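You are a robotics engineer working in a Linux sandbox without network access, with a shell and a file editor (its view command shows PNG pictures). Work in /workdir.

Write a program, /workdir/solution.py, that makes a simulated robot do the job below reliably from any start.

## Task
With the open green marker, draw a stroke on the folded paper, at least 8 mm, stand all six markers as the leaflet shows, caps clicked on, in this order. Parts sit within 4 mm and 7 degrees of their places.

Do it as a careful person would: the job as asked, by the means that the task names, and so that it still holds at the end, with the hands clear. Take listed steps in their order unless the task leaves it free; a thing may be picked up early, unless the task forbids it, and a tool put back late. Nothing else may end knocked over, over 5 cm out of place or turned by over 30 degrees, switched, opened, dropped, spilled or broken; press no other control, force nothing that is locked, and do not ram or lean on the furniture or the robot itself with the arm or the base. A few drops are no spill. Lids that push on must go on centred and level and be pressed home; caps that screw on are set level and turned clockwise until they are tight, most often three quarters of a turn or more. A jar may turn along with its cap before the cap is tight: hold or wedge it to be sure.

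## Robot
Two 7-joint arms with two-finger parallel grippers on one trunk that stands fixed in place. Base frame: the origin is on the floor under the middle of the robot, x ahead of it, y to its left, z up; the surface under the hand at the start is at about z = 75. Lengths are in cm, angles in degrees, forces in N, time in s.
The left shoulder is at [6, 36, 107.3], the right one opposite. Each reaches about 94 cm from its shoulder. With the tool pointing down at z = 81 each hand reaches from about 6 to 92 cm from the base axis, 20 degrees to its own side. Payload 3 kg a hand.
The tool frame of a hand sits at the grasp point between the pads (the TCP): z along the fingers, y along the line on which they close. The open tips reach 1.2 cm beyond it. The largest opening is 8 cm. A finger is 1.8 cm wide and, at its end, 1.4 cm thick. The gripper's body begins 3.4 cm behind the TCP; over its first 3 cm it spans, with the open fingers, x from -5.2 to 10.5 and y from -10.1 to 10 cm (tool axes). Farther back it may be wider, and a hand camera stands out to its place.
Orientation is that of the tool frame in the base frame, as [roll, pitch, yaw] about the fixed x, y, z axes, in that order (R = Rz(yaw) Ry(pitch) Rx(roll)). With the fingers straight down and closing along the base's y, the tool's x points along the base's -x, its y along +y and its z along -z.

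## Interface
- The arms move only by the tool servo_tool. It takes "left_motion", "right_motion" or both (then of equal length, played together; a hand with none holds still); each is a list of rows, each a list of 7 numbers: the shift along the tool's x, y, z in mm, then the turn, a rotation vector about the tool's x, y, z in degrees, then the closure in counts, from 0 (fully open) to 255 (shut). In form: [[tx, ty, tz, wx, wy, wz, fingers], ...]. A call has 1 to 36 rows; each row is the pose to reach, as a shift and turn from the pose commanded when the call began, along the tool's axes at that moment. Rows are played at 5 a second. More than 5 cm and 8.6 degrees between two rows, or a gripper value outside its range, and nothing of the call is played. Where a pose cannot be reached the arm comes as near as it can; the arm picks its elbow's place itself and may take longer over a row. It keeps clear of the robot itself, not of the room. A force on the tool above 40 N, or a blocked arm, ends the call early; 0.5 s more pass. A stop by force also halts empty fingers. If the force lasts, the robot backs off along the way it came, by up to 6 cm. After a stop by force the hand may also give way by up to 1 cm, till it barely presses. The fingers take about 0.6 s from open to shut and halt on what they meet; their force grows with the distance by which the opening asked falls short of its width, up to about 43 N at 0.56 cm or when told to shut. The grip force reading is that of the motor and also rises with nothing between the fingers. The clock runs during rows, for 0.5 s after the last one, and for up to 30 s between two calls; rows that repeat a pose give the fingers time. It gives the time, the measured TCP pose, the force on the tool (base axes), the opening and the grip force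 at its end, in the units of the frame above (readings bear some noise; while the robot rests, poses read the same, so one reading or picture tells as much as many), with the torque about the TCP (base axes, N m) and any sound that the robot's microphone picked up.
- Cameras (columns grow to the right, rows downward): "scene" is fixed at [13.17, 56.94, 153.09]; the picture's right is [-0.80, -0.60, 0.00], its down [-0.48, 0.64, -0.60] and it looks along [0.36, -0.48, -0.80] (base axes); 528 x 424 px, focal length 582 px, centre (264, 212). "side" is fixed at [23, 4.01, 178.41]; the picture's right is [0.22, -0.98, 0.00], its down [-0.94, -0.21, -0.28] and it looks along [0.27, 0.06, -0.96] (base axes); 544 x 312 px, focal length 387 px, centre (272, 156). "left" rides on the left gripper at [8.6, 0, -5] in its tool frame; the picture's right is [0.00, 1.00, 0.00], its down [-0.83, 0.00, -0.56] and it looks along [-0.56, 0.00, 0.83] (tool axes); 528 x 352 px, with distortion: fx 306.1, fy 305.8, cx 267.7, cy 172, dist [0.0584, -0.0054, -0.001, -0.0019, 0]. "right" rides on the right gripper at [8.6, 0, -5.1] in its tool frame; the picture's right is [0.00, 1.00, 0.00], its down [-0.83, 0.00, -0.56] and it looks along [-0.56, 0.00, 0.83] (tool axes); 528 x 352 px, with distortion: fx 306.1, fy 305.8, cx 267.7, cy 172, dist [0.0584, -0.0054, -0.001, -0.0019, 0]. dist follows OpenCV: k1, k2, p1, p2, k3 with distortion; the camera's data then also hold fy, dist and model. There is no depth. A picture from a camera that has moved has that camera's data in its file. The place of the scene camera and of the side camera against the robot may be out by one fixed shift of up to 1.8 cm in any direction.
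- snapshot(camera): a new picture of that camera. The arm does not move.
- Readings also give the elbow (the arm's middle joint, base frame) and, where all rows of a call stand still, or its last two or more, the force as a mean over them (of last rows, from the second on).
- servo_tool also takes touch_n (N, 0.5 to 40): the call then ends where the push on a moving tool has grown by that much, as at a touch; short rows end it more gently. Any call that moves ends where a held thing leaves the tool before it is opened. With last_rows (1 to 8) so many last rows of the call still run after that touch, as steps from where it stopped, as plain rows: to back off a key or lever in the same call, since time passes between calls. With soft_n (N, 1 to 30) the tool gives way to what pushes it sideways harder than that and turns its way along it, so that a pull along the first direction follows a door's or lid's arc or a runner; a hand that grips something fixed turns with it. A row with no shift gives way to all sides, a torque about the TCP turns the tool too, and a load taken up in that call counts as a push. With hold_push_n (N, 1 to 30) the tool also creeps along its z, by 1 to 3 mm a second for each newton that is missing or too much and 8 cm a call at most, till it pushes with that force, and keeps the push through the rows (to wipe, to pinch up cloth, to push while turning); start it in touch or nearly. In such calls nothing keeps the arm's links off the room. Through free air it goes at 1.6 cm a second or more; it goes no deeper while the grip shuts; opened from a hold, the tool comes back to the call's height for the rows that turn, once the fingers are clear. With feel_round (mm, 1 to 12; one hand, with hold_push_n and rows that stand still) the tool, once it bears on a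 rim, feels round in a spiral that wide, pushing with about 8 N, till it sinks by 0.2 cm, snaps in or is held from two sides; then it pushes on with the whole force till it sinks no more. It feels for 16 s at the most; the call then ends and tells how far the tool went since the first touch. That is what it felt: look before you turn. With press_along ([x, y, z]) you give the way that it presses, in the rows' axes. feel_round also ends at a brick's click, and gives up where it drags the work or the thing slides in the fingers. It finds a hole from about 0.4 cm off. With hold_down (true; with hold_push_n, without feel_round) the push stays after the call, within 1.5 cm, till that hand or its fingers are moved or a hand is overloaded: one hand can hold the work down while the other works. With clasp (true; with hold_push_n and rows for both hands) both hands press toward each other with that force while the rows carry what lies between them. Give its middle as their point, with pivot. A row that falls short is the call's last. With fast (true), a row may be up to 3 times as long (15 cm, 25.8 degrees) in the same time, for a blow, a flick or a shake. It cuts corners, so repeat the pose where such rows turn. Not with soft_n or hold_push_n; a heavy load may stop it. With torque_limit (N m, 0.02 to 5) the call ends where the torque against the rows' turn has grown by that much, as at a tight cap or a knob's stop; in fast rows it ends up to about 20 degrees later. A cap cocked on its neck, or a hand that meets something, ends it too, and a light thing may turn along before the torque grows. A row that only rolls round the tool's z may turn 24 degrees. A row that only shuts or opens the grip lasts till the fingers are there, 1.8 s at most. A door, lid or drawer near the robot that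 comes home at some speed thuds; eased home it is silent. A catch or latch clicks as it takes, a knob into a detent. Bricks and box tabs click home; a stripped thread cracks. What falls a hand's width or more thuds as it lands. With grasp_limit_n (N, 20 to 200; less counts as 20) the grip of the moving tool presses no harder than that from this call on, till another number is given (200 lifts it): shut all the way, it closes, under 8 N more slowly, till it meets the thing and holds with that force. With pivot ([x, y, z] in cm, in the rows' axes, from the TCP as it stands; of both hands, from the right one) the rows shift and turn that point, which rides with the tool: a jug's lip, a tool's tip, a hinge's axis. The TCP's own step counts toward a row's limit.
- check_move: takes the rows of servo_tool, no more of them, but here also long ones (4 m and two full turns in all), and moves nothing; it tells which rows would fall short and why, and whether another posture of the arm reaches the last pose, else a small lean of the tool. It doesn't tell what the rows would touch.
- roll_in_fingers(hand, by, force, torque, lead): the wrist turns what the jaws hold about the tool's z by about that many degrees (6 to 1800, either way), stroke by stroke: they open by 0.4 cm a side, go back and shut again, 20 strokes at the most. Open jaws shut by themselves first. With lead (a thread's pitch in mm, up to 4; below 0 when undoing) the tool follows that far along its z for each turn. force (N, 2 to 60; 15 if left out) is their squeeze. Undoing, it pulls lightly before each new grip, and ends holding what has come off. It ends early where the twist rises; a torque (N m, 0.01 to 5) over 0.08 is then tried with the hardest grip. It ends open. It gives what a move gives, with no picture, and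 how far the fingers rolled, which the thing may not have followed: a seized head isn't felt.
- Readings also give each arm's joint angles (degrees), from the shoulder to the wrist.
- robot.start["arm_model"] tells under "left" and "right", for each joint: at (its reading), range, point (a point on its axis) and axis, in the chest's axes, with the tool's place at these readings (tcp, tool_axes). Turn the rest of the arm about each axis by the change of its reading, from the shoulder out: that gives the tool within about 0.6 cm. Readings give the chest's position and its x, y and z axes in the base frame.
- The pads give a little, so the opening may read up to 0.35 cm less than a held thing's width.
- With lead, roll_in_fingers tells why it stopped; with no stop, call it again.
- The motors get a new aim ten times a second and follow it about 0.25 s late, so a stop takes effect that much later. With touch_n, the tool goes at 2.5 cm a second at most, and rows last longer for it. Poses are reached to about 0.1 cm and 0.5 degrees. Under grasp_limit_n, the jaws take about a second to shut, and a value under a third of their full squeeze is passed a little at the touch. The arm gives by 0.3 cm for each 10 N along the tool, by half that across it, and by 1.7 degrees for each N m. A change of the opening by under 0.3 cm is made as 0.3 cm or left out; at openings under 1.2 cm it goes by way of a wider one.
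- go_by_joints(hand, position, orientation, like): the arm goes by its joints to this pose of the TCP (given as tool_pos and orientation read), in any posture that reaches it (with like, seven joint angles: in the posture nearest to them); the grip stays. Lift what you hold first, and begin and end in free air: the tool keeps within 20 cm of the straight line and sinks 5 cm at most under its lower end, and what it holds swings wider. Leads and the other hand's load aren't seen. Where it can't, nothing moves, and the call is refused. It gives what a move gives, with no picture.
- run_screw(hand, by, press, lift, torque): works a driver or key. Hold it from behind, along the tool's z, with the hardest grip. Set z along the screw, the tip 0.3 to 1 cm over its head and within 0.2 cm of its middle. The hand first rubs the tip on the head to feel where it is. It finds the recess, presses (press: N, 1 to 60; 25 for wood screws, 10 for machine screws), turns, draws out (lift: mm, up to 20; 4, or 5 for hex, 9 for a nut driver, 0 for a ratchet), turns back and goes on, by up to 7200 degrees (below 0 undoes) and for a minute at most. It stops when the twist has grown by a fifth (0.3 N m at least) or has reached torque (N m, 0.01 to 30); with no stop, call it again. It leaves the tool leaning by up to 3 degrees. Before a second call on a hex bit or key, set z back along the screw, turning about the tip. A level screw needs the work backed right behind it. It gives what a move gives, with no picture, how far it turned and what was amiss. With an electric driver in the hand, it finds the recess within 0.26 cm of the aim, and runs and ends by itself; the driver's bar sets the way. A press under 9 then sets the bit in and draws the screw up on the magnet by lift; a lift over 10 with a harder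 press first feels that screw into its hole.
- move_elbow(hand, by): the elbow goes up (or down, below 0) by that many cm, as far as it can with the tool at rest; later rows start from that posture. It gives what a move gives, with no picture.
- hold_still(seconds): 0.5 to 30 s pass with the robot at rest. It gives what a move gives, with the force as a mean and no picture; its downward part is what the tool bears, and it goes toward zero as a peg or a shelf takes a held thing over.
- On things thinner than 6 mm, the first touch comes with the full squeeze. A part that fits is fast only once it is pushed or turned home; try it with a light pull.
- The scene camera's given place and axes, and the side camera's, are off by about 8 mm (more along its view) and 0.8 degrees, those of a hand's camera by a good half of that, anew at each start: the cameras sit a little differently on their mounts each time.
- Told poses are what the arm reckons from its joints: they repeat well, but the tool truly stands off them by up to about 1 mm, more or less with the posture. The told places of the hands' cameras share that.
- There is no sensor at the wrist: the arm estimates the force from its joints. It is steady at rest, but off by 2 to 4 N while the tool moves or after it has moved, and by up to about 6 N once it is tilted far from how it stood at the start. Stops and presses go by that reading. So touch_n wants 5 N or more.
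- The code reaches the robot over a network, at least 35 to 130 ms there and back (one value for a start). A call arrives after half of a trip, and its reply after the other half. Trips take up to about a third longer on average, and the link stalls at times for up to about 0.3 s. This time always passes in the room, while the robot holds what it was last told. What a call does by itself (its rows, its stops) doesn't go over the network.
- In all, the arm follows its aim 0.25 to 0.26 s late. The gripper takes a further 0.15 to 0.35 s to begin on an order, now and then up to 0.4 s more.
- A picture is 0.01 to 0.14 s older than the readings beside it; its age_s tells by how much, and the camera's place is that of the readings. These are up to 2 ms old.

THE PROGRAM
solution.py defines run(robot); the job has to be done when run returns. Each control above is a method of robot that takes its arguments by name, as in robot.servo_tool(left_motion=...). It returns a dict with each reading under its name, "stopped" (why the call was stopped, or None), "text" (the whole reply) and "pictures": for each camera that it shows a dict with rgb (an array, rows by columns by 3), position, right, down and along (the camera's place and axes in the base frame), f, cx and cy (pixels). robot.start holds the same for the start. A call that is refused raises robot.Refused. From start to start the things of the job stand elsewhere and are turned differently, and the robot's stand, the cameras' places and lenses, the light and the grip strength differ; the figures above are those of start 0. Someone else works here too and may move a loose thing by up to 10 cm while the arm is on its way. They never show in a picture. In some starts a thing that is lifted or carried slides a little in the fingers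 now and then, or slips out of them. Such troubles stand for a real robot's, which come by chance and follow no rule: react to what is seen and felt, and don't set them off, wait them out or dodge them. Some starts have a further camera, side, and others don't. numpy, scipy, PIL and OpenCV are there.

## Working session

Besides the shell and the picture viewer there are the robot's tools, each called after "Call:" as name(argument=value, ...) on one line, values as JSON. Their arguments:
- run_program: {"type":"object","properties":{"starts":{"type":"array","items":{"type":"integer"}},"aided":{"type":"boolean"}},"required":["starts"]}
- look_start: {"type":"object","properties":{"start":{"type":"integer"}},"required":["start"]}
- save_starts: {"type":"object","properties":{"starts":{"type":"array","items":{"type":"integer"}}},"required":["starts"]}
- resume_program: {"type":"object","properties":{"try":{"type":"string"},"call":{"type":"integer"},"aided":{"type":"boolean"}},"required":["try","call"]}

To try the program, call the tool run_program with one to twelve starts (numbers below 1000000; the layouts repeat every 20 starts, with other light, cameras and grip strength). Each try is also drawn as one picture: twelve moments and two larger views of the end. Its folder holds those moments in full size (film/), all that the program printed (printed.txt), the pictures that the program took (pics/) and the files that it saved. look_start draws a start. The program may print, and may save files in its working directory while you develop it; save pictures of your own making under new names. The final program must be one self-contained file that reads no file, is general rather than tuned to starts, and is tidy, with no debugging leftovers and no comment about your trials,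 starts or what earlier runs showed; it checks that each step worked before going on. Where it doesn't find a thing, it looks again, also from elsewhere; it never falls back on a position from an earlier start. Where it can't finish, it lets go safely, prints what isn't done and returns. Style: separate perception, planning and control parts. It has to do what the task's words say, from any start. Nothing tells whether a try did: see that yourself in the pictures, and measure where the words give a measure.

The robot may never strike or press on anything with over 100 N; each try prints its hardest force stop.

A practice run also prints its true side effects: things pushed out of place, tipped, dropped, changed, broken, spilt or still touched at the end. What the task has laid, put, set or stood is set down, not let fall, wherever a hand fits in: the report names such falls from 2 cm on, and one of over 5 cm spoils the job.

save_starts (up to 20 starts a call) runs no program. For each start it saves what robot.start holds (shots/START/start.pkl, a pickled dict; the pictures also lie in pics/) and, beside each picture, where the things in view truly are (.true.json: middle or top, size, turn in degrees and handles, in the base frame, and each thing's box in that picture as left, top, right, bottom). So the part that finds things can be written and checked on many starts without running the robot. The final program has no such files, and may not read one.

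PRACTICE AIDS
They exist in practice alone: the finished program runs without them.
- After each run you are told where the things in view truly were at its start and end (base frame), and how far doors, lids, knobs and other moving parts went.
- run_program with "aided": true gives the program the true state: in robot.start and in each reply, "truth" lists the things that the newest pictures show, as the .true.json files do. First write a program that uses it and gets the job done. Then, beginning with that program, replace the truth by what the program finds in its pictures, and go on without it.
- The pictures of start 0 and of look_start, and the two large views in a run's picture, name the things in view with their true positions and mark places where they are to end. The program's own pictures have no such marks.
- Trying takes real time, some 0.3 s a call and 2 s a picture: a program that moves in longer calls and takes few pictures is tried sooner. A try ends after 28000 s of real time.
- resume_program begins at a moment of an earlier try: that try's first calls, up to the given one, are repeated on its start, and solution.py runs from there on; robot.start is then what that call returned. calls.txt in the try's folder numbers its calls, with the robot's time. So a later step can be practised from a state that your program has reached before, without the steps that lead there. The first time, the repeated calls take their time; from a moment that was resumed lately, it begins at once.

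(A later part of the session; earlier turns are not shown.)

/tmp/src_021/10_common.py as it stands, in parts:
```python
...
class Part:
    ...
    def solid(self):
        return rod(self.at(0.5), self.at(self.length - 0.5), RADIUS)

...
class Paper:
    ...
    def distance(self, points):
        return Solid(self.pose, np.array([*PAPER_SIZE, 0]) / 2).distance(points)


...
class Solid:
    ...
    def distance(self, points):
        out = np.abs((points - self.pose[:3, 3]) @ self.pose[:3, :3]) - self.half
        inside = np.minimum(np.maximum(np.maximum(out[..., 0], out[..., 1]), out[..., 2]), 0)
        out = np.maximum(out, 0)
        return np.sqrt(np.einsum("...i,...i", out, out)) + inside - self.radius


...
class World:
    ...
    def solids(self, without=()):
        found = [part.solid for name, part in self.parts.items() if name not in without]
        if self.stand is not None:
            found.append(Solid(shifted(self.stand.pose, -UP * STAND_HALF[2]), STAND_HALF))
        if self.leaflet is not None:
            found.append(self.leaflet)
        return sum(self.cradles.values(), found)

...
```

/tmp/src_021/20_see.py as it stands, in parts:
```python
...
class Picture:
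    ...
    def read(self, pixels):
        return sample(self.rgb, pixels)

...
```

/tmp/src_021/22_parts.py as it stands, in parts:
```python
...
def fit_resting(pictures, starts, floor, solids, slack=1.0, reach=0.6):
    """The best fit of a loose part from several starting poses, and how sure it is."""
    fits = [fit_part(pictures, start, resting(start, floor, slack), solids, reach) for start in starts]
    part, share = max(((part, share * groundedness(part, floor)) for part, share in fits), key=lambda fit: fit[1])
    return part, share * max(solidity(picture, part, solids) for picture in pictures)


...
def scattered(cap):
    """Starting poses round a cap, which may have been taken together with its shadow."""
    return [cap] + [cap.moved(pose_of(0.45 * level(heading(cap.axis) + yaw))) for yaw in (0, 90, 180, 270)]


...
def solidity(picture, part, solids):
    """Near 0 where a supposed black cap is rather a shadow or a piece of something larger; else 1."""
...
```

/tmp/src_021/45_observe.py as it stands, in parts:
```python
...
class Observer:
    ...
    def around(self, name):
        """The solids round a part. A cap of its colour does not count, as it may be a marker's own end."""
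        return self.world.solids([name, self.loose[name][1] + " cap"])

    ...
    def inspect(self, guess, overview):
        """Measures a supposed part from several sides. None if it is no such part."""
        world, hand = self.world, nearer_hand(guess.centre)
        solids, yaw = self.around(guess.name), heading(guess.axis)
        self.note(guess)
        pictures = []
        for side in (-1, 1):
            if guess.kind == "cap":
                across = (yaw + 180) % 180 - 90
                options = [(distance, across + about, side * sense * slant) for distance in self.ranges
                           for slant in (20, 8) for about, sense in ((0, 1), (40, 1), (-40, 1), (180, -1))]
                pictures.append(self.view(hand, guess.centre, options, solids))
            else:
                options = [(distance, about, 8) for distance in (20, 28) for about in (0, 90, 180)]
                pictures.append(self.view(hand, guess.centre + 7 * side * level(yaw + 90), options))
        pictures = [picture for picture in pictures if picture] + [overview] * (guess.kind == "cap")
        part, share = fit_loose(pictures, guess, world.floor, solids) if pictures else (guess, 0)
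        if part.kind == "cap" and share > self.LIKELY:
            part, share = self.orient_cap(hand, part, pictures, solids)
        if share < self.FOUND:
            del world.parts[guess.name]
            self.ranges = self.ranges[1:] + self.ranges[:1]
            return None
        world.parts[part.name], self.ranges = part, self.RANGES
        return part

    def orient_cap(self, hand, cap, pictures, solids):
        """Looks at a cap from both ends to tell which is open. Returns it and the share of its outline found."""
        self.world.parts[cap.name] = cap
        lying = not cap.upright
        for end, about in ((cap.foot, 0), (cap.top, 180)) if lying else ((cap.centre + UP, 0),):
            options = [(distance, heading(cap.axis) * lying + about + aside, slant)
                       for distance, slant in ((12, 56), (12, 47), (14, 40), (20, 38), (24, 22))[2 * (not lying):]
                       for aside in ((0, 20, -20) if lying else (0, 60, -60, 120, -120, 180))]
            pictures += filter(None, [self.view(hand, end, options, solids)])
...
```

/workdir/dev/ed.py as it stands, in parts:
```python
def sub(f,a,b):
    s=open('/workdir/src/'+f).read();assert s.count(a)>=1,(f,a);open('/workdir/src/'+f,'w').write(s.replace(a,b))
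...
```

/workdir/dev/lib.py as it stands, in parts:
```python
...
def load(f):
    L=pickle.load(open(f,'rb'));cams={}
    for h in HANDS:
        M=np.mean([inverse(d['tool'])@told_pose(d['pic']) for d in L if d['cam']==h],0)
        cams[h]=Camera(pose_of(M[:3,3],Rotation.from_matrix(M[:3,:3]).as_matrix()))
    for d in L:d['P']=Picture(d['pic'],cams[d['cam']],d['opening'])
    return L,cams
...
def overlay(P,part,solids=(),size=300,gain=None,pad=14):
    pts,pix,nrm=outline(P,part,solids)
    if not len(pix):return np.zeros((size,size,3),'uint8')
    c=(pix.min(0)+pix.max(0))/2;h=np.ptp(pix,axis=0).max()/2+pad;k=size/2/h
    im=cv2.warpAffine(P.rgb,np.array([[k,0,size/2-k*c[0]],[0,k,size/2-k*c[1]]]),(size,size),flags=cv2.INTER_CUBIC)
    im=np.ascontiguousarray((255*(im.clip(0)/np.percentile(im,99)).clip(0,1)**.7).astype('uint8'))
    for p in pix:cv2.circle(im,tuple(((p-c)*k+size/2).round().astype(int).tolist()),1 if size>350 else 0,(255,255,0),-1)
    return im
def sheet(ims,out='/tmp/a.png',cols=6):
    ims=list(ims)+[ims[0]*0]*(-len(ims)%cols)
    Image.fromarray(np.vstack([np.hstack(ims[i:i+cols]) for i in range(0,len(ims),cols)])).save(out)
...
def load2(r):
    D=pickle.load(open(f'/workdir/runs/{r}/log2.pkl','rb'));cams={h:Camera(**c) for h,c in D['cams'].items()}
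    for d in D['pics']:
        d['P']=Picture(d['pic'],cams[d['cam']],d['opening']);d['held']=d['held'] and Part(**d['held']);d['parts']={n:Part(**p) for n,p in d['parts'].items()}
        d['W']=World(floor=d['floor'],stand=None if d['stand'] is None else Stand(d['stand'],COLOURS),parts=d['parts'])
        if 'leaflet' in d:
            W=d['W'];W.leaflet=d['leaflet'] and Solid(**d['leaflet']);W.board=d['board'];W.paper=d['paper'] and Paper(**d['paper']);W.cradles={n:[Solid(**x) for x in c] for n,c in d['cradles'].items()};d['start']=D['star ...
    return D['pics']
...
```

```bash
cd /workdir && python3 - <<'E'
import pickle,numpy as np
from PIL import Image
np.set_printoptions(precision=1,suppress=True)
L=pickle.load(open('runs/032_start105/log2.pkl','rb'))['pics']
last=None
for i,d in enumerate(L):
    s=' | '.join('%s %s %s'%(n[:-4],p['centre'].round(),p['axis'].round(1)) for n,p in sorted(d['parts'].items()) if n in('black cap','blue cap','red cap'))
    if s!=last:print(i,d['n'],d['name'][-30:],s)
    last=s
E
cat src/22_parts.py
```

```text
0 6 attempt/survey/find_stand/view 
23 104 t/draw/fetch/find/inspect/view blue [67. 31. 78.] [-0. -0.  1.] | red [71. 24. 77.] [ 0.9  0.3 -0. ]
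35 196 marker/fetch/find/inspect/view black [72. 40. 76.] [-1. -0.  0.] | blue [67. 31. 78.] [-0. -0.  1.] | red [71. 24. 77.] [ 0.9  0.3 -0. ]
45 263 marker/fetch/find/inspect/view black [ 67. -18.  77.] [-0.1  1.   0. ] | blue [67. 31. 78.] [-0. -0.  1.] | red [71. 24. 77.] [ 0.9  0.3 -0. ]
104 631 ut_cap/fetch/find/inspect/view black [68. 31. 78.] [0. 0. 1.] | blue [67. 31. 78.] [-0. -0.  1.] | red [71. 24. 77.] [ 0.9  0.3 -0. ]
106 640 h/find/inspect/orient_cap/view black [68. 31. 78.] [0. 0. 1.] | blue [67. 31. 78.] [-0.  0.  1.] | red [71. 24. 77.] [ 0.9  0.3 -0. ]
107 644 t_cap/fetch/find/overview/view black [68. 31. 78.] [0. 0. 1.] | blue [67. 31. 78.] [-0. -0.  1.] | red [71. 24. 77.] [ 0.9  0.3 -0. ]
110 658 h/find/inspect/orient_cap/view black [68. 31. 78.] [0. 0. 1.] | blue [67. 31. 78.] [-0.  0.  1.] | red [71. 24. 77.] [ 0.9  0.3 -0. ]
111 662 t_cap/fetch/find/overview/view black [68. 31. 78.] [0. 0. 1.] | blue [67. 31. 78.] [-0. -0.  1.] | red [71. 24. 77.] [ 0.9  0.3 -0. ]
114 676 h/find/inspect/orient_cap/view black [68. 31. 78.] [0. 0. 1.] | blue [67. 31. 77.] [-0.  0.  1.] | red [71. 24. 77.] [ 0.9  0.3 -0. ]
115 680 t_cap/fetch/find/overview/view black [68. 31. 78.] [0. 0. 1.] | blue [67. 31. 78.] [-0.  0.  1.] | red [71. 24. 77.] [ 0.9  0.3 -0. ]
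116 685 ut_cap/fetch/find/inspect/view black [68. 31. 78.] [0. 0. 1.] | blue [67. 31. 78.] [-0. -0.  1.] | red [71. 24. 77.] [ 0.9  0.3 -0. ]
118 694 h/find/inspect/orient_cap/view black [68. 31. 78.] [0. 0. 1.] | blue [67. 31. 78.] [-0.  0.  1.] | red [71. 24. 77.] [ 0.9  0.3 -0. ]
120 702 ut_cap/fetch/find/inspect/view black [68. 31. 78.] [0. 0. 1.] | blue [67. 31. 78.] [-0.  0.  1.] | red [71. 24. 77.] [ 1.   0.3 -0. ]
124 731 ach/attempt/put_cap/fetch/take black [68. 31. 78.] [0. 0. 1.] | blue [67. 31. 78.] [-0.  0.  1.] | red [71. 24. 77.] [-1.  -0.3 -0. ]
125 737 /put_cap/fetch/take/check_hold black [68. 31. 78.] [0. 0. 1.] | blue [67. 31. 78.] [-0.  0.  1.]
133 796 h/find/inspect/orient_cap/view black [69. 31. 75.] [0.1 0.3 1. ] | blue [67. 31. 78.] [-0.  0.  1.]
134 800 t_cap/fetch/find/overview/view blue [67. 31. 78.] [-0.  0.  1.]
136 808 ut_cap/fetch/find/inspect/view black [77. 40. 77.] [1. 0. 0.] | blue [67. 31. 78.] [-0.  0.  1.]
138 816 t_cap/fetch/find/overview/view blue [67. 31. 78.] [-0.  0.  1.]
141 832 ut_cap/fetch/find/inspect/view black [ 67. -18.  77.] [-0.  1.  0.] | blue [67. 31. 78.] [-0.  0.  1.]
145 863 ach/attempt/put_cap/fetch/take black [ 67. -18.  77.] [ 0. -1. -0.] | blue [67. 31. 78.] [-0.  0.  1.]
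146 869 /put_cap/fetch/take/check_hold blue [67. 31. 78.] [-0.  0.  1.]
152 913 ut_cap/fetch/find/inspect/view blue [67. 31. 78.] [-0. -0.  1.]
156 932 /put_cap/fetch/take/check_hold 


# ---- Markers and caps ----

# Radius over the distance from the foot. Between the two ends of BARREL a marker is white.
BARREL = (1.6, 10.0)
BODY = [(0.0, 0.0), (0.01, 0.7), (0.1, 0.8), (BARREL[0], 0.8), (BARREL[1], 0.8), (11.0, 0.8), (11.1, 0.7)]
PROFILE = {"open": np.array(BODY + [(11.11, 0.55), (12.1, 0.55), (12.99, 0.3), (13.0, 0.22),
                                    (13.4, 0.21), (13.68, 0.13), (13.79, 0.05), (13.8, 0.0)]),
           "capped": np.array(BODY + [(11.11, 0.81), (14.35, 0.81), (14.49, 0.66), (14.5, 0.0)]),
           "cap": np.array([(0.0, 0.0), (0.01, 0.8), (3.25, 0.81), (3.39, 0.66), (3.4, 0.0)])}


def meets_colour(kind, eye, points):
    """Which rays from the eye through the points first meet a part where it is coloured, in its frame."""
    (s, r), (ds, dr) = PROFILE[kind][:-1].T, np.diff(PROFILE[kind], axis=0).T
    ray = points - eye
    base, gain = r + (eye[2] - s) * dr / ds, ray[:, 2:] * dr / ds
    a = (ray[:, :2] ** 2).sum(1, keepdims=True) - gain ** 2
    b = (ray[:, :2] @ eye[:2])[:, None] - base * gain
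    square = b * b - a * (eye[:2] @ eye[:2] - base ** 2)
    t = (np.array([-1, 1])[:, None, None] * np.sqrt(np.maximum(square, 0)) - b) / a
    along = eye[2] + t * ray[:, 2:]
    first = np.where((square >= 0) & (t > 0) & (along >= s) & (along <= s + ds), t, 99).min((0, 2))
    along = eye[2] + first * ray[:, 2]
    return (first < 99) & ((kind == "cap") | (along < BARREL[0]) | (along > BARREL[1]))


def outline(picture, part, solids=()):
    """Points on the edges of a part's coloured areas, their pixels, and the outward normals there."""
    frame = pose_of(part.foot, axes_along(part.axis))
    eye = apply(inverse(frame), picture.eye)
    pitch = float(np.clip(2.5 / picture.scale(part.centre), 0.07, 0.3))
    points, tangents = [], []
    for (s0, r0), (s1, r1) in zip(PROFILE[part.kind], PROFILE[part.kind][1:]):
        if r0 > 0:
            ring = circle(int(2 * np.pi * r0 / pitch) + 3)
            points.append(r0 * ring + s0 * UP)
            tangents.append(np.cross(UP, ring))
        cosine = (r0 + (eye[2] - s0) * (r1 - r0) / (s1 - s0)) / max(norm(eye[:2]), 1e-6)
        for sense in (-1, 1) if abs(cosine) < 1 and s1 - s0 > pitch else ():
            out = level(heading(eye) + sense * np.degrees(np.arccos(cosine)))
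            line = np.linspace(r0 * out + s0 * UP, r1 * out + s1 * UP, int((s1 - s0) / pitch) + 2)
            points.append(line[1:-1])
            tangents.append(unit(np.diff(line[1:], axis=0)))
    points, tangents = np.vstack(points), np.vstack(tangents)
    sideways = 0.008 * unit(np.cross(tangents, points - eye))
    a, b = (meets_colour(part.kind, eye, points + k * sideways) for k in (-1, 1))
    keep = (a != b) & picture.shows(apply(frame, points), solids)
    pixels, onward, outward = (picture.project(apply(frame, p[keep])) for p in (
        points, points + 0.01 * tangents, points + sideways * np.where(a, 1, -1)[:, None]))
    normals = unit(onward - pixels)[:, ::-1] * [1, -1]
    normals *= np.sign((normals * (outward - pixels)).sum(1))[:, None]
    return apply(frame, points[keep]), pixels, normals


def jog(part, change):
    """A small motion about a part's middle."""
    return pose_of(part.centre) @ small_pose(change) @ pose_of(-part.centre)


def edge_equations(picture, part, solids, reach):
    """For each point of the outline: how a jog moves it, where its edge is seen, and a weight."""
    points, pixels, normals = outline(picture, part, solids)
    if not len(points):
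        return []
    offsets, weights = find_edges(picture, pixels, normals, part.colour, reach, picture.scale(part.centre))
    slopes = np.column_stack([((picture.project(apply(jog(part, step), points)) - pixels) * normals).sum(1)
                              for step in np.eye(6) * 0.01]) / 0.01
    return np.column_stack([slopes, offsets, weights])


def fit_part(pictures, part, prior, solids=(), reach=0.6):
    """Moves a part onto its edges in the pictures. `prior` gives a pose's misfit in standard deviations.

    Returns the part and the share of its outline that was found.
    """
    for reach in np.geomspace(reach, 0.08, 6):
        tables = [edge_equations(picture, part, solids, reach) for picture in pictures]
        tables = [table for table in tables if len(table) >= 8]
        if not tables:
            return part, 0.0
        rows = np.vstack(tables)
        slopes, offsets = rows[:, :6], rows[:, 6]
        weights = rows[:, 7] * np.concatenate([np.full(len(t), 8 / np.sqrt(len(t) + 20)) for t in tables])
        misfit = prior(part)
        pulls = np.column_stack([prior(part.moved(jog(part, step))) - misfit for step in np.eye(6) * 0.01]) / 0.01
        damping = np.diag([1, 1, 1] + [part.length / 120] * 3) * 0.5 / reach
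        change, tolerance = np.zeros(6), 0.6 + 2 * np.median(np.abs(offsets))
        for _ in range(5):
            trust = weights / np.sqrt(1 + ((offsets - slopes @ change) / tolerance) ** 2)
            change = np.linalg.lstsq(np.vstack([slopes * trust[:, None], pulls, damping]),
                                     np.concatenate([offsets * trust, -misfit, np.zeros(6)]), rcond=None)[0]
            tolerance = max(0.6, 0.7 * tolerance)
        part = part.moved(jog(part, change))
    near = 0.9 + 0.03 * max(picture.scale(part.centre) for picture in pictures)
    found = (weights > 0) & (np.abs(offsets - slopes @ change) < near)
    return part, float(np.mean([hits.mean() for hits in np.split(found, np.cumsum([len(t) for t in tables])[:-1])]))


def resting(part, floor, slack=1.0):
    """The prior of a part that lies or stands as this one does, on the floor or a little over it."""
    if part.upright:
        return lambda p: np.array([(p.centre[2] - floor - p.length / 2) / 0.4, *p.axis[:2] / 0.04]) / slack
    lift = 0.0 if part.kind == "cap" else 0.5
    return lambda p: np.array([(p.centre[2] - floor - lift - RADIUS) / 0.4, p.axis[2] / 0.04]) / slack


def near_to(part):
    """The prior of a part that may have been pushed along the floor."""
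    return lambda p: np.concatenate([(p.centre - part.centre) / [0.5, 0.5, 0.05], (p.axis - part.axis) / [0.1, 0.1, 0.01]])


def fit_resting(pictures, starts, floor, solids, slack=1.0, reach=0.6):
    """The best fit of a loose part from several starting poses, and how sure it is."""
    fits = [fit_part(pictures, start, resting(start, floor, slack), solids, reach) for start in starts]
    part, share = max(((part, share * groundedness(part, floor)) for part, share in fits), key=lambda fit: fit[1])
    return part, share * max(solidity(picture, part, solids) for picture in pictures)


def groundedness(part, floor):
    """Less than 1 for a cap that seems to hover, as it does when it is taken together with its shadow."""
    return 1 - 0.4 * float(ramp(part.lowest - floor, 0.4, 1.0)) if part.kind == "cap" else 1.0


def scattered(cap):
    """Starting poses round a cap, which may have been taken together with its shadow."""
    return [cap] + [cap.moved(pose_of(0.45 * level(heading(cap.axis) + yaw))) for yaw in (0, 90, 180, 270)]


def fit_loose(pictures, guess, floor, solids):
    """A loose part from close pictures, whichever way round fits best."""
    starts = [guess, replace(guess, axis=-guess.axis, centre=guess.at(sum(BARREL) - guess.length / 2))]
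    if guess.kind == "cap":
        seen = [part for part, _ in spot_parts(pictures[0], "cap", guess.colour, floor, solids)]
        starts = sum([scattered(part) for part in [guess] + seen if norm(part.centre - guess.centre) < 2.5][:3], [])
    return fit_resting(pictures, starts, floor, solids, 2.0)


def in_fingers(tool, held, spread):
    """The prior of a held part. `spread` tells how far it may have slid along itself and across, and turned."""
    pivot = -held.foot @ held.axis
    axes = np.array([held.axis, np.cross(held.axis, [0, 1, 0]), [0, 1, 0]])

    def prior(part):
        now = part.moved(inverse(tool))
        return np.concatenate([axes @ (now.at(pivot) - held.at(pivot)) / [spread[0], spread[1], 0.08],
                               np.degrees(axes[1:] @ now.axis) / [spread[2], 0.5]])
    return prior


def slipped(held, slide, twist):
    """A held part after it slid along itself and turned between the pads."""
    return held.moved(pose_of(0, turn([0, 1, 0], twist)) @ pose_of(slide * held.axis))


def fit_held(picture, tool, held, spread, solids=()):
    """The part between a tool's fingers, in that tool's frame, and the share of its outline found."""
    best = held, 0.0
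    for slide, twist in itertools.product((0, -0.8, 0.8), (0, -10, 10)):
        part, share = fit_part([picture], slipped(held, slide, twist).moved(tool), in_fingers(tool, held, spread), solids, 0.5)
        if share > best[1] + 0.04:
            best = part.moved(inverse(tool)), share
    return best


def search_held(pictures, tool, held, solids):
    """The likeliest place between a tool's fingers of a part that may have slid and turned a long way."""
    def fit(start):
        part, share = fit_part(pictures, start.moved(tool), in_fingers(tool, start, (1.0, 0.3, 15.0)), solids)
        return part.moved(inverse(tool)), share
    slides = -held.foot @ held.axis - np.arange(0.3, held.length + 0.3, 0.9)
    fits = [fit(slipped(held, slide, twist)) for slide in slides for twist in range(-50, 51, 10)]
    return max(fits, key=lambda found: found[1])[0]


def fit_standing(pictures, marker, stand, solids):
    """A marker whose foot is in its hole, where it may lean a little, and the share of its outline found."""
    bottom = stand.hole(marker.colour) - HOLE_DEPTH * UP

    def prior(part):
        return np.concatenate([(part.foot - bottom) / [0.08, 0.08, 0.1], part.axis[:2] / 0.02])
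    part, share = fit_part(pictures, marker, prior, solids)
    return (part, share) if norm(part.foot - bottom) < 0.4 and angle_between(part.axis, UP) < 5 else (marker, 0.0)


def colour_mass(picture, colour, scale):
    """From 0 to 1 for each pixel: how much it looks like a small thing of that colour."""
    soft = cv2.GaussianBlur(picture.rgb, (0, 0), 1.0)
    if colour != "black":
        return picture.likeness(soft, colour).astype(np.float32)
    bright = cv2.morphologyEx(soft.max(-1) + 2, cv2.MORPH_OPEN, disc(0.45 * scale))
    grey = ramp(np.linalg.norm(chroma_of(soft) - picture.camera.cast - BLACK, axis=-1), 0.45, 0.25)
    return (grey * ramp(bright / cv2.morphologyEx(bright, cv2.MORPH_CLOSE, disc(1.6 * scale)), 0.7, 0.38)).astype(np.float32)


def solidity(picture, part, solids):
    """Near 0 where a supposed black cap is rather a shadow or a piece of something larger; else 1."""
    if part.name != "black cap":
        return 1.0
    _, pixels, normals = outline(picture, part, solids)
    if len(pixels) < 8:
        return 0.0
    middle = picture.project(part.centre)
    inside = picture.read(middle + np.multiply.outer((0.2, 0.4, 0.6, 0.75, 0.85), pixels - middle))
    outside = picture.read(pixels + np.multiply.outer(1 + np.array([0.4, 0.55]) * picture.scale(part.centre), normals))
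    least, usual = (np.median(inside.mean(-1)) + 2) / (np.percentile(outside.mean((0, 2)), [8, 50]) + 2)
    tint = norm(chroma_of(inside.mean((0, 1))) - picture.camera.cast - BLACK)
    return float(ramp(least, 1.05, 0.8) * ramp(usual, 0.58, 0.42) * ramp(tint, 0.24, 0.13))


def stencil(kind):
    """Places (along the axis from the middle, across it) that have a part's colour, and places that don't."""
    if kind == "cap":
        inside = [(a, b) for a in (-1.3, -0.6, 0, 0.6, 1.3) for b in (-0.5, 0, 0.5)]
        outside = [(a, b) for a in (-1.2, 0, 1.2) for b in (-1.3, 1.3)] + [(a, b) for a in (-2.4, 2.4) for b in (-0.4, 0.4)]
        return [np.array(inside)], [np.array(outside[:6]), np.array(outside[6:])]
    half = LENGTH[kind] / 2
    ends = [np.array([(s - half, b) for s in row for b in (-0.3, 0.3)]) for row in ((0.5, 1.1), (10.5, 11.3, 12.2))]
    return ends, [np.array([(s - half, b) for s in (2.3, 3, 4, 5) for b in (-0.3, 0.3)])]


def lying_guess(picture, mass, seed, kind, colour):
    """The part lying through a coloured spot that suits the colour's mass best, and its score."""
    ways = circle(24)[:12] if kind == "cap" else circle(180)
    back = np.array([-0.5, 0, 0.5]) if kind == "cap" else np.arange(10.4, 13.1, 0.5) - LENGTH[kind] / 2
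    centres = seed - back[:, None, None] * ways

    def share(places):
        spots = centres[:, :, None] + places[:, :1] * ways[:, None] + places[:, 1:] * np.cross(UP, ways)[:, None]
        return sample(mass, picture.project(spots)).mean(-1)
    inside, outside = stencil(kind)
    score = np.min([share(p) for p in inside], axis=0) - np.mean([share(p) for p in outside], axis=0)
    i, j = np.unravel_index(score.argmax(), score.shape)
    return Part(kind, colour, centres[i, j], ways[j]), score[i, j]


def spot_parts(picture, kind, colour, floor, solids, dropped=False):
    """Parts of one kind and colour in a picture, each with the share of its outline found.

    A cap may lie or stand; a marker stands on its foot only if it was dropped.
    """
    height = floor + (0.85 if kind == "cap" else 1.3)
    scale = picture.scale(picture.on_level(picture.middle, height)[0])
    mass = colour_mass(picture, colour, scale)
    smooth = cv2.GaussianBlur(mass, (0, 0), 0.5 * scale)
    peaks = (smooth > 0.35) & (smooth >= cv2.dilate(smooth, np.ones((int(scale) * 2 + 1,) * 2)))
    if not peaks.any():
        return []
    pixels = blobs(peaks, 1)[0]
    seeds = picture.on_level(pixels, height)
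    guesses = [lying_guess(picture, mass, seed, kind, colour) for seed in seeds[picture.shows(seeds, solids)]]
    guesses = [part for part, score in sorted(guesses, key=lambda guess: -guess[1])[:9] if score > 0.25]

    def standing(pixel, rise):
        return Part(kind, colour, picture.on_level(pixel, floor + rise)[0] + (LENGTH[kind] / 2 - rise) * UP, UP)
    if kind == "cap":
        guesses += [standing(picture.project(guess.centre), guess.length / 2) for guess in guesses]
    elif dropped:
        strongest = pixels[np.argsort(-sample(smooth, pixels))[:12]]
        guesses += [standing(pixel, rise) for pixel in strongest for rise in (0.8, 11.4, 12.3)]
    fits = [fit_resting([picture], [guess], floor, solids) for guess in guesses]
    least_room = 0.45 if kind == "cap" else -0.1
    fits = [(part, share * np.sqrt(picture.shows(part.spine, solids).mean()))
            for part, share in fits if all(solid.distance(part.spine).min() > least_room for solid in solids)]
    return sorted(fits, key=lambda fit: -fit[1])


def hollowness(picture, cap, solids=()):
    """Above 0 where the cap's foot looks open or its top shut, below 0 where it is the other way round.

    An open end is darker in its middle than on its rim, and much darker than the cap's side.
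    """
    toward = unit(picture.eye - cap.centre)
    facing = toward @ cap.axis
    end = cap.top if facing > 0 else cap.foot
    ring = circle(24) @ axes_along(cap.axis).T
    middle, rim = (end + np.multiply.outer(radii, ring) for radii in ((0.1, 0.18, 0.26, 0.34, 0.42), (0.62, 0.65)))
    if abs(facing) < 0.5 or picture.shows(rim, solids).mean() < 0.9:
        return 0.0
    inner, outer = (np.percentile(uniform_filter1d(picture.read(picture.project(p)).mean((0, 2)), 7, mode="wrap"),
                                  [0, 50]) + 1 for p in (middle, rim))
    flank = cap.spine[:, None] + RADIUS * ring[np.argsort(ring @ toward)[-7:]]
    side = np.median(picture.read(picture.project(flank)).mean(-1)) + 1
    sunk = np.log(outer / inner).mean() + np.clip(0.45 * (np.log(side / inner[0]) - 1.5), -0.12, 0.6)
    return float(-np.sign(facing) * max(sunk / 0.27 - 1, -1.5))
```

```bash
cd /workdir && sed -n 30,80p dev/lib.py; cat dev/t22.py
```

```text
    return o
def overlay(P,part,solids=(),size=300,gain=None,pad=14):
    pts,pix,nrm=outline(P,part,solids)
    if not len(pix):return np.zeros((size,size,3),'uint8')
    c=(pix.min(0)+pix.max(0))/2;h=np.ptp(pix,axis=0).max()/2+pad;k=size/2/h
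    im=cv2.warpAffine(P.rgb,np.array([[k,0,size/2-k*c[0]],[0,k,size/2-k*c[1]]]),(size,size),flags=cv2.INTER_CUBIC)
    im=np.ascontiguousarray((255*(im.clip(0)/np.percentile(im,99)).clip(0,1)**.7).astype('uint8'))
    for p in pix:cv2.circle(im,tuple(((p-c)*k+size/2).round().astype(int).tolist()),1 if size>350 else 0,(255,255,0),-1)
    return im
def sheet(ims,out='/tmp/a.png',cols=6):
    ims=list(ims)+[ims[0]*0]*(-len(ims)%cols)
    Image.fromarray(np.vstack([np.hstack(ims[i:i+cols]) for i in range(0,len(ims),cols)])).save(out)
def label(im,t):
    cv2.putText(im,t,(3,12),0,.4,(0,255,255),1);return im
def load2(r):
    D=pickle.load(open(f'/workdir/runs/{r}/log2.pkl','rb'));cams={h:Camera(**c) for h,c in D['cams'].items()}
    for d in D['pics']:
        d['P']=Picture(d['pic'],cams[d['cam']],d['opening']);d['held']=d['held'] and Part(**d['held']);d['parts']={n:Part(**p) for n,p in d['parts'].items()}
        d['W']=World(floor=d['floor'],stand=None if d['stand'] is None else Stand(d['stand'],COLOURS),parts=d['parts'])
        if 'leaflet' in d:
            W=d['W'];W.leaflet=d['leaflet'] and Solid(**d['leaflet']);W.board=d['board'];W.paper=d['paper'] and Paper(**d['paper']);W.cradles={n:[Solid(**x) for x in c] for n,c in d['cradles'].items()};d['start']=D['start']
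    return D['pics']
class St:
    held={h:None for h in HANDS}
    def __init__(s,j=None):s.j=j
    def joints(s,h):return s.j[h] if s.j else np.array([0,-10,0,125,0,60,0.])
    def opening(s,h):return 8.
def show(P,part=None,k=1,solids=(),barrel=True,reach=.1):
    im=cv2.resize(P.rgb,None,fx=k,fy=k,interpolation=cv2.INTER_CUBIC);im=np.ascontiguousarray((255*(im.clip(0)/np.percentile(im,99)).clip(0,1)**.7).astype('uint8'))
    if part is not None:
        pts,pix,nrm=outline(P,part,solids);t=edge_equations(P,part,solids,reach)
        for p,n,r in zip(pix,nrm,t):
            cv2.circle(im,tuple(((p+.5)*k-.5).round().astype(int).tolist()),1 if k>1.5 else 0,(255,255,0),-1)
            if r[7] and k>1.5:cv2.circle(im,tuple(((p+r[6]*n+.5)*k-.5).round().astype(int).tolist()),1,(255,0,255),-1)
    return im
exec(open('/workdir/dev/lib.py').read())
L=load2(sys.argv[1]);ims=[]
for i in map(int,sys.argv[2:]):
    d=L[i];P=d['P'];im=show(P)
    W=d['W']
    for s,c in [(x,(255,255,0)) for x in W.solids()]:
        pts=apply(s.pose,box_points(-s.half-1e-3,s.half+1e-3,3.));pts=pts[(pts-P.eye)@P.pose[:3,2]>3]
        for p in P.project(pts):cv2.circle(im,tuple(p.round().astype(int).tolist()),1,c,-1)
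    ims.append(label(im,'%d %s %s'%(i,d['cam'],d['name'][-30:])));print(i,d['n'],d['cam'],d['tool'][:3,3],d['tool'][:3,2],d['joints'][d['cam']])
print({k:(v['centre'],v.get('yaw')) for k,v in d['truth'].items()})
sheet(ims,cols=min(3,len(ims)))
```

```bash
cd /workdir && cat > dev/t32.py <<'E'
exec(open('/workdir/dev/lib.py').read())
L=load2('032_start105');ims=[]
ph=L[104]['parts']['black cap'];print(ph)
for i in (103,104,105,106):
    d=L[i];W=L[106]['W'];S=W.solids(['black cap'])
    print(i,d['name'][-25:],[round(fit_resting([d['P']],[ph],W.floor,S,reach=r)[1],2) for r in(.2,.6)],solidity(d['P'],ph,S))
    ims.append(overlay(d['P'],ph,S,pad=40))
print(fit_resting([L[i]['P'] for i in(104,105,106,103)],[ph],W.floor,S,reach=.3))
print(L[103]['parts']['blue cap'],L[103]['parts']['blue cap'].solid.distance(ph.spine))
sheet(ims,cols=4)
E
python3 dev/t32.py
```

```text
Part(kind='cap', colour='black', centre=array([68.28, 31.14, 77.6 ]), axis=array([0.01, 0.02, 1.  ]))
103 /fetch/find/overview/view [0.97, 0.97] 0.9625561362882147
104 p/fetch/find/inspect/view [0.06, 0.07] 0.6403312034428671
105 p/fetch/find/inspect/view [0.0, 0.0] 0.0
106 d/inspect/orient_cap/view [0.0, 0.0] 0.0
(Part(kind='cap', colour='black', centre=array([68.39, 31.19, 77.33]), axis=array([-0.04,  0.02,  1.  ])), 0.2948915981343653)
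Part(kind='cap', colour='blue', centre=array([67.02, 30.58, 77.52]), axis=array([-0., -0.,  1.])) [0.55 0.56 0.57 0.59 0.6  0.61]
```

View /tmp/a.png

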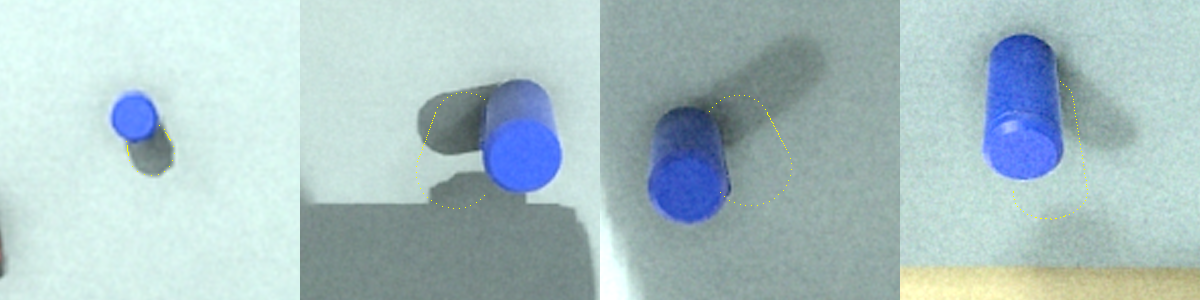

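```bash
cd /workdir && python3 - <<'E'
exec(open('dev/ed.py').read())
sub('45_observe.py','''        world.parts[part.name], self.ranges = part, self.RANGES
        return part
''','''        world.parts[part.name], self.ranges = part, self.RANGES
        self.forget_shadow(part, [picture for picture in pictures if picture is not overview])
        return part

    def forget_shadow(self, part, pictures):
        """From afar a part's shadow may pass for the black cap; close pictures tell them apart."""
        cap = self.world.parts.get("black cap")
        if (cap and cap is not part and part.solid.distance(cap.centre) < 2.0
                and fit_resting(pictures, scattered(cap), self.world.floor, self.around(cap.name))[1] < self.LIKELY):
            del self.world.parts[cap.name]
''')
E
cat >> dev/t32.py <<'E'
for a in(104,108,112,116):print(fit_resting([L[i]['P'] for i in(a,a+1,a+2)],scattered(L[a+2]['parts']['black cap']),W.floor,S)[1])
E
python3 dev/t32.py | tail -4; cat src/20_see.py src/24_flat.py
```

```text
0.0
0.0
0.0018722971801306677
0.0
# ======================================================================================
# Perception
# ======================================================================================

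# Colours as (log red/green, log blue/green), and the share of that at which a pixel begins to count.
CHROMA = {"blue": ((-0.45, 1.03), 0.25), "red": ((1.3, -0.08), 0.25), "green": ((-1.2, -0.47), 0.23),
          "orange": ((0.65, -1.0), 0.46), "purple": ((0.57, 1.05), 0.2)}
WOOD = np.array([0.18, -0.36])
BLACK = np.array([-0.07, 0.04])


def ramp(value, low, high):
    return np.clip((value - low) / (high - low), 0, 1)


def chroma_of(rgb):
    logs = np.log(rgb + 3)
    return logs[..., [0, 2]] - logs[..., 1:2]


def sample(image, pixels):
    flat = np.asarray(pixels, np.float32).reshape(len(pixels), -1, 2)
    found = cv2.remap(image, flat, None, cv2.INTER_LINEAR, borderMode=cv2.BORDER_REPLICATE)
    return found.reshape(np.shape(pixels)[:-1] + image.shape[2:])


@dataclass
class Camera:
    """A hand camera: its told place on the tool, the error of that place, and its colour cast."""
    mount: np.ndarray
    fix: np.ndarray = field(default_factory=lambda: np.eye(4))
    cast: np.ndarray = field(default_factory=lambda: np.zeros(2))

    def tool_for_view(self, target, distance, yaw, slant):
        """The tool pose that looks at the target toward yaw, slanted from straight down."""
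        along = self.mount[:3, 2]
        rotation = tool_rotation(yaw, slant - np.degrees(np.arctan2(-along[0], along[2])))
        return pose_of(target - rotation @ (distance * along + self.mount[:3, 3]), rotation)


def told_pose(data):
    axes = np.column_stack([data["right"], data["down"], data["along"]])
    return pose_of(data["position"], Rotation.from_matrix(axes).as_matrix())


def hand_outline(tool, opening):
    """The fingers and the palm, as far as they hide things from a camera."""
    found = [Solid(tool @ pose_of([0, 0, -7.8]), np.array([2.2, 10.3, 4.2]), 0.15)]
    for side in (-1, 1):
        found.append(Solid(tool @ pose_of([0, side * (opening / 2 + 0.8), 0.1]), np.array([0.9, 0.7, 1.0]), 0.14))
        found.append(Solid(tool @ pose_of([0, side * (opening / 2 + 1.8), -2.3]), np.array([1.1, 0.9, 1.4]), 0.14))
    return found


class Picture:
    def __init__(self, data, camera, opening):
        self.camera = camera
        self.told = told_pose(data)
        self.opening = opening
        self.rgb = np.asarray(data["rgb"], np.float32)
        self.focal = np.array([data["f"], data.get("fy", data["f"])])
        self.middle = np.array([data["cx"], data["cy"]])
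        self.lens = np.array(data.get("dist", np.zeros(5)), float)

    @property
    def pose(self):
        return self.told @ self.camera.fix

    @property
    def eye(self):
        return self.pose[:3, 3]

    @property
    def tool(self):
        return self.told @ inverse(self.camera.mount)

    def project(self, points, pose=None):
        local = apply(inverse(self.pose if pose is None else pose), points)
        flat = np.clip(local[..., :2] / np.maximum(local[..., 2:], 1e-3), -2, 2)
        x, y = flat[..., 0], flat[..., 1]
        k1, k2, p1, p2, k3 = self.lens
        r2 = x * x + y * y
        gain = 1 + r2 * (k1 + r2 * (k2 + r2 * k3))
        bent = np.stack([x * gain + 2 * p1 * x * y + p2 * (r2 + 2 * x * x),
                         y * gain + p1 * (r2 + 2 * y * y) + 2 * p2 * x * y], -1)
        return bent * self.focal + self.middle

    def on_level(self, pixels, height):
        matrix = np.array([[self.focal[0], 0, self.middle[0]], [0, self.focal[1], self.middle[1]], [0, 0, 1]])
        flat = cv2.undistortPoints(np.array(pixels, float).reshape(-1, 1, 2), matrix, self.lens)[:, 0]
        rays = np.column_stack([flat, np.ones(len(flat))]) @ self.pose[:3, :3].T
        return self.eye + rays * (height - self.eye[2]) / np.minimum(rays[:, 2:], -1e-3)

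    def scale(self, point):
        """Pixels to a cm at that point."""
        return self.focal[0] / max(2.0, (point - self.eye) @ self.pose[:3, 2])

    def read(self, pixels):
        return sample(self.rgb, pixels)

    def shows(self, points, solids=(), border=4):
        pixels = self.project(points)
        inside = ((pixels > border) & (pixels < np.array(self.rgb.shape[1::-1]) - border)).all(-1)
        return inside & in_sight(self.eye, points, hand_outline(self.tool, self.opening) + list(solids))

    def likeness(self, rgb, colour):
        """From 0 to 1: how much these pixel values look like a colour other than black."""
        ideal, onset = CHROMA[colour]
        chroma = chroma_of(rgb) - self.camera.cast
        along = chroma @ unit(ideal)
        off = np.abs(chroma @ unit([-ideal[1], ideal[0]])) / np.maximum(along, 0.05)
        return ramp(along / norm(ideal), onset, onset + 0.18) * ramp(off, 0.55, 0.38)


def in_sight(eye, points, solids):
    """Which points no solid hides from the eye."""
    free = np.ones(np.shape(points)[:-1], bool)
    for solid in solids:
        origin = (eye - solid.pose[:3, 3]) @ solid.pose[:3, :3]
        way = (points - eye) @ solid.pose[:3, :3] + 1e-9
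        half = solid.half + solid.radius
        a, b = (-half - origin) / way, (half - origin) / way
        enter, leave = np.minimum(a, b).max(-1), np.maximum(a, b).min(-1)
        free &= (enter > leave) | (enter > 1) | (leave < 0)
    return free


def find_edges(picture, pixels, normals, colour, reach, scale):
    """Where a coloured area ends along each outward normal: offsets in pixels, and their weights."""
    reach, glint = 1.5 + reach * scale, int(0.4 * scale)
    steps = np.arange(-2 * int(reach + 6 + glint), 2 * int(reach + 6 + glint) + 1) / 2
    line = pixels[:, None] + steps[:, None] * normals[:, None]
    across = (normals[:, ::-1] * [1, -1])[:, None]
    rgb = np.mean([picture.read(line + k * across) for k in (-1.2, 0, 1.2)], axis=0)
    if colour == "black":
        rgb = grey_opening(rgb, size=(1, 2 * glint + 1, 1))
    slope = np.linalg.norm(gaussian_filter1d(rgb, 2.0, axis=1, order=1), axis=-1)
    calm = uniform_filter1d(rgb, 5, axis=1)
    inner, outer = np.roll(calm, 5, axis=1), np.roll(calm, -5, axis=1)
    if colour == "black":
        dark, light = inner.mean(-1) + 3, outer.mean(-1) + 3
        usual = np.percentile(dark[:, np.abs(steps + 2) <= 2], 60)
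        sign = ramp(light / dark, 1.05, 1.6) * ramp(dark / usual, 2.2, 1.4)
    else:
        fading = ramp((chroma_of(inner) - chroma_of(outer)) @ unit(CHROMA[colour][0]), 0.05, 0.25)
        sign = np.maximum(picture.likeness(inner, colour) - picture.likeness(outer, colour), 0.6 * fading)
    before, after = np.roll(slope, 1, axis=1), np.roll(slope, -1, axis=1)
    peak = (slope >= before) & (slope > after) & (np.abs(steps) <= reach)
    worth = peak * sign * np.sqrt(np.minimum(1, 6 * slope / (calm.mean(-1) + 6)))
    best = np.arange(len(pixels)), np.argmax(worth * np.exp(-0.7 * (steps / reach) ** 2), axis=1)
    nudge = 0.25 * (after[best] - before[best]) / np.maximum(2 * slope[best] - before[best] - after[best], 1e-6)
    weights = np.where(worth[best] > 0.2, worth[best], 0)
    return np.where(weights > 0, steps[best[1]] + nudge, 0), weights


def blobs(mask, least=6):
    """The middles and areas of the connected patches of a mask."""
    _, _, stats, middles = cv2.connectedComponentsWithStats(mask.astype(np.uint8))
    keep = 1 + np.flatnonzero(stats[1:, cv2.CC_STAT_AREA] >= least)
    return middles[keep], stats[keep, cv2.CC_STAT_AREA]


def disc(radius):
    return cv2.getStructuringElement(cv2.MORPH_ELLIPSE, (2 * int(radius) + 1,) * 2)


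def circle(count):
    return np.array([level(a) for a in np.arange(count) * 360 / count])


# ---- The stand, and the cameras' true places ----

def spot_stand(picture, height, order):
    """A first place of the stand, from a row of coloured dots on wood with holes on one side.

    Once markers fill the holes, the known order of the dots tells which side that is.
    """
    soft = cv2.GaussianBlur(picture.rgb, (0, 0), 0.8)
    names, spots = [], []
    for colour in CHROMA:
        for pixel, area in zip(*blobs(picture.likeness(soft, colour) > 0.6)):
            spot = picture.on_level(pixel, height)[0]
            rim = picture.project(spot + DOT_RADIUS * circle(12)).astype(np.float32)
            round_it = np.median(chroma_of(picture.read(picture.project(spot + 1.2 * circle(12)))), axis=0)
            if 0.25 < area / max(cv2.contourArea(rim), 1) < 2.6 and norm(round_it - picture.camera.cast - WOOD) < 0.3:
                names.append(colour)
                spots.append(spot)
    spots, best = np.array(spots), {}
    for a, b in itertools.combinations(spots, 2):
        count = round(norm(b - a) / HOLE_PITCH)
        if count in (4, 5) and abs(norm(b - a) / count / HOLE_PITCH - 1) < 0.1:
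            gaps = np.linalg.norm(spots - (a + np.arange(count + 1)[:, None, None] * (b - a) / count), axis=-1)
            row = {names[gap.argmin()]: k for k, gap in enumerate(gaps) if gap.min() < 0.7}
            if len(row) > len(best):
                best, first, pitch = row, a, (b - a) / count
    if len(best) < len(CHROMA):
        return None
    options = []
    for black in set(range(max(best.values()) - 5, 6)) - set(best.values()):
        slots = {**best, "black": black}
        for sense in (-1, 1):
            pose = pose_of(first + pitch * np.mean(list(slots.values())), turn(UP, heading(sense * pitch) + 90))
            options.append(Stand(pose @ pose_of([-DOT_OFFSET, 0, 0]), tuple(sorted(slots, key=slots.get)[::sense])))
    options = [stand for stand in options if order in (None, stand.order)]
    return max(options, key=lambda stand: wood_share(picture, stand), default=None)


def wood_share(picture, stand):
    """How much of the supposed top face looks like the wood between the dots."""
    def look(rows):
        spots = apply(stand.pose, [[x, y, 0] for x in rows for y in (-13, -9, -4.5, 0, 4.5, 9, 13)])
        return picture.read(picture.project(spots))
    wood = np.median(look([DOT_OFFSET]), axis=0)
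    alike = np.linalg.norm(chroma_of(look([DOT_OFFSET, 0.5, 2.8])) - chroma_of(wood), axis=1) < 0.12
    dark = [stand.hole(c) for c in stand.order] + [stand.dot("black")] * 3
    ring = picture.read(picture.project(np.array(dark)[:, None] + 1.5 * circle(12)))
    sunk = picture.read(picture.project(dark)).mean(-1) < 0.7 * np.percentile(ring.mean(-1), 30, axis=1)
    return alike.mean() + sunk.mean()


def sight_dots(picture, stand, solids=(), slack=0.5):
    """The pixel in the middle of each dot that shows whole, within `slack` of where it is expected."""
    found, drift, ring = {}, [], circle(32)
    ticks = np.arange(-slack - DOT_RADIUS, slack + DOT_RADIUS, 0.1)
    patch = np.array([[x, y, 0] for x in ticks for y in ticks])
    for colour in list(CHROMA) + ["black"]:
        spot = stand.dot(colour)
        if colour != "black":
            mass = picture.likeness(picture.read(picture.project(spot + patch)), colour)
            if not 80 < mass.sum() < 260:
                continue
            spot = spot + mass @ patch / mass.sum()
        elif drift:
            spot = spot + np.median(drift, axis=0)
        if not picture.shows(spot + DOT_RADIUS * ring, solids).all():
            continue
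        design = np.column_stack([ring[:, :2], np.ones(len(ring))])
        for reach in (0.4, 0.2, 0.12):
            pixels = picture.project(spot + DOT_RADIUS * ring)
            outward = (picture.project(spot + (DOT_RADIUS + 0.01) * ring) - pixels) / 0.01
            offsets, weights = find_edges(picture, pixels, unit(outward), colour, reach, picture.scale(spot))
            offsets, trust = offsets / np.linalg.norm(outward, axis=1), weights
            for _ in range(4):
                change = np.linalg.lstsq(design * trust[:, None], offsets * trust, rcond=None)[0]
                rest = offsets - design @ change
                trust = weights / (1 + (rest / 0.04) ** 2)
            spot = spot + [change[0], change[1], 0]
        if np.mean((weights > 0) & (np.abs(rest) < 0.07)) > 0.75 and abs(change[2]) < 0.1:
            found[colour] = picture.project(spot)
            drift.append(spot - stand.dot(colour))
    return found


def nudged(stand, change):
    return replace(stand, pose=pose_of(stand.pose[:3, 3] + change[:3], turn(UP, stand.yaw + change[3])))


def small_pose(change):
    return pose_of(change[:3], Rotation.from_rotvec(change[3:], degrees=True).as_matrix())


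def dot_errors(stand, picture, dots, pose=None):
    """How far the dots are seen from where they should be, in cm across the line of sight."""
    errors = picture.project([stand.dot(c) for c in dots], pose) - np.array(list(dots.values()))
    return errors.ravel() / picture.scale(stand.pose[:3, 3])


def calibrate(stand, *series):
    """Fits the stand and the true places of cameras to one series of dot sightings from each camera.

    Returns the cameras' fixes, the stand and the remaining error.
    """
    def unpack(x):
        return [small_pose(change) for change in x[4:].reshape(-1, 6)], nudged(stand, x[:4])

    def errors(x):
        fixes, moved = unpack(x)
        return np.concatenate([dot_errors(moved, picture, dots, picture.told @ fix)
                               for fix, sightings in zip(fixes, series) for picture, dots in sightings])
    fit = least_squares(lambda x: np.append(errors(x), 0.08 * x[4:]), np.zeros(4 + 6 * len(series)),
                        loss="soft_l1", f_scale=0.1)
    return *unpack(fit.x), float(np.sqrt(np.mean(errors(fit.x) ** 2)))


def stand_change(pictures, stand, solids):
    """By how much the stand has to be nudged to fit the pictures, or None if it is not about there."""
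    sightings = [(picture, sight_dots(picture, stand, solids, 0.8)) for picture in pictures]
    sightings = [(picture, dots) for picture, dots in sightings if dots]
    if sum(len(dots) for _, dots in sightings) < 2:
        return None

    def errors(x):
        return np.concatenate([dot_errors(nudged(stand, x), *sighting) for sighting in sightings] + [x[2:] * [3, 0.03]])
    fit = least_squares(errors, np.zeros(4), loss="soft_l1", f_scale=0.1)
    return fit.x if np.sqrt(np.mean(fit.fun ** 2)) < 0.15 else None


def colour_cast(pictures, stand):
    spots = apply(stand.pose, [[x, y, 0] for x in (-2.6, -1.8, -1.0) for y in (-9, -4.5, 0, 4.5, 9)])
    seen = np.vstack([p.read(p.project(spots))[p.shows(spots)] for p in pictures])
    return np.median(chroma_of(seen), axis=0) - WOOD


# ---- The paper, the stroke and the leaflet ----

def top_view(picture, frame, xs, ys):
    """A grid of places in a frame's x-y plane, and the picture's colours there."""
    spots = apply(frame, np.stack(np.meshgrid(xs, ys, [0.0], indexing="ij"), -1)[:, :, 0])
    return spots, sample(cv2.GaussianBlur(picture.rgb, (0, 0), 0.8), picture.project(spots))


def paleness(picture, rgb):
    """About 0 for white and grey in any light, less for the greenish board and the yellowish table."""
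    return (chroma_of(rgb) - picture.camera.cast).mean(-1)


def spot_paper(picture, floor, solids):
    pitch = 0.2
    ticks = np.arange(-26, 26, pitch)
    spots, rgb = top_view(picture, pose_of(picture.on_level(picture.middle, floor)[0]), ticks, ticks)
    pale, seen = paleness(picture, cv2.GaussianBlur(rgb, (0, 0), 1.5)), picture.shows(spots, solids)
    board = np.median(pale[seen])
    for margin in (0.045, 0.03, 0.06, 0.075):
        mask = cv2.medianBlur((seen & (pale > board + margin)).astype(np.uint8), 5)
        mask = cv2.morphologyEx(mask, cv2.MORPH_OPEN, disc(9))
        for contour in cv2.findContours(mask, cv2.RETR_EXTERNAL, cv2.CHAIN_APPROX_NONE)[0]:
            rim = spots[contour[:, 0, 1], contour[:, 0, 0], :2].astype(np.float32)
            middle, sides, yaw = cv2.minAreaRect(rim)
            if np.allclose(sorted(sides)[::-1], PAPER_SIZE, rtol=0.2) and cv2.contourArea(rim) > 0.8 * np.prod(sides):
                inside = cv2.fillPoly(np.zeros_like(mask), [contour], 1) > 0
                pose = pose_of([*middle, floor], turn(UP, yaw if sides[0] > sides[1] else yaw + 90))
                return Paper(pose, float(board + np.median(pale[inside])) / 2)
    return None


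def is_paper(picture, paper, spot, solids):
    """Whether what shows round a spot looks like the paper on all sides."""
    ticks = np.linspace(-2.2, 2.2, 30)
    spots, rgb = top_view(picture, pose_of(spot, paper.pose[:3, :3]), ticks, ticks)
    seen = picture.shows(spots, solids)
    thirds = itertools.product(np.split(np.arange(30), 3), repeat=2)
    patches = [rgb[np.ix_(*part)][seen[np.ix_(*part)]] for part in thirds]
    votes = [paleness(picture, patch.mean(0)) > paper.paleness for patch in patches if len(patch) > 25]
    return len(votes) >= 3 and np.mean(votes) > 0.8


def stroke_length(picture, spot, colour, solids):
    """The length of the longest thin mark of that colour near a spot on the paper."""
    pitch = 0.04
    ticks = np.arange(-2.5, 2.5, pitch)
    spots, rgb = top_view(picture, pose_of(spot), ticks, ticks)
    seen = picture.shows(spots, solids)
    if not seen.any():
        return 0.0
    tint = chroma_of(rgb) - np.median(chroma_of(rgb[seen]), axis=0)
    inked = seen & (tint @ unit(CHROMA[colour][0]) > np.maximum(0.2, 0.7 * np.linalg.norm(tint, axis=-1)))
    contours = cv2.findContours(inked.astype(np.uint8), cv2.RETR_EXTERNAL, cv2.CHAIN_APPROX_NONE)[0]
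    sizes = [pitch * np.sort(cv2.minAreaRect(contour)[1]) for contour in contours]
    return max((length - width for width, length in sizes if 0.05 < width < 0.8), default=0.0)


def leaflet_room(foot, width):
    """The room taken by a leaflet that leans back from a lower edge along the pose's y."""
    return Solid(foot @ pose_of([0, 0, 0], turn([0, 1, 0], LEAFLET_LEAN)) @ pose_of([9.5, 0, 14]),
                 np.array([10, width / 2, 16.5]))


def spot_leaflet(picture, stand):
    """Finds the leaflet by its lower edge, where the yellowish table ends behind the stand."""
    pitch, best, found = 0.5, 0.3, None
    xs, ys = np.arange(6, 36, pitch), np.arange(-42, 42, pitch)
    for yaw in np.arange(-30, 31, 1.0):
        frame = stand.pose @ pose_of([0, 0, -2 * STAND_HALF[2] - BOARD_THICKNESS], turn(UP, yaw))
        spots, rgb = top_view(picture, frame, xs, ys)
        blue, seen = chroma_of(rgb)[..., 1], picture.shows(spots)
        edge = np.where(seen[2:] & seen[:-2], 1.3 * ramp(blue[2:] - blue[:-2], 0.03, 0.13) - 0.3, 0)
        score = uniform_filter1d(edge, int(LEAFLET_WIDTH / pitch), axis=1, mode="constant")
        i, j = np.unravel_index(score.argmax(), score.shape)
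        if score[i, j] > best:
            best, found = score[i, j], leaflet_room(frame @ pose_of([xs[i + 1], ys[j], 0]), LEAFLET_WIDTH + 6)
    return found
```

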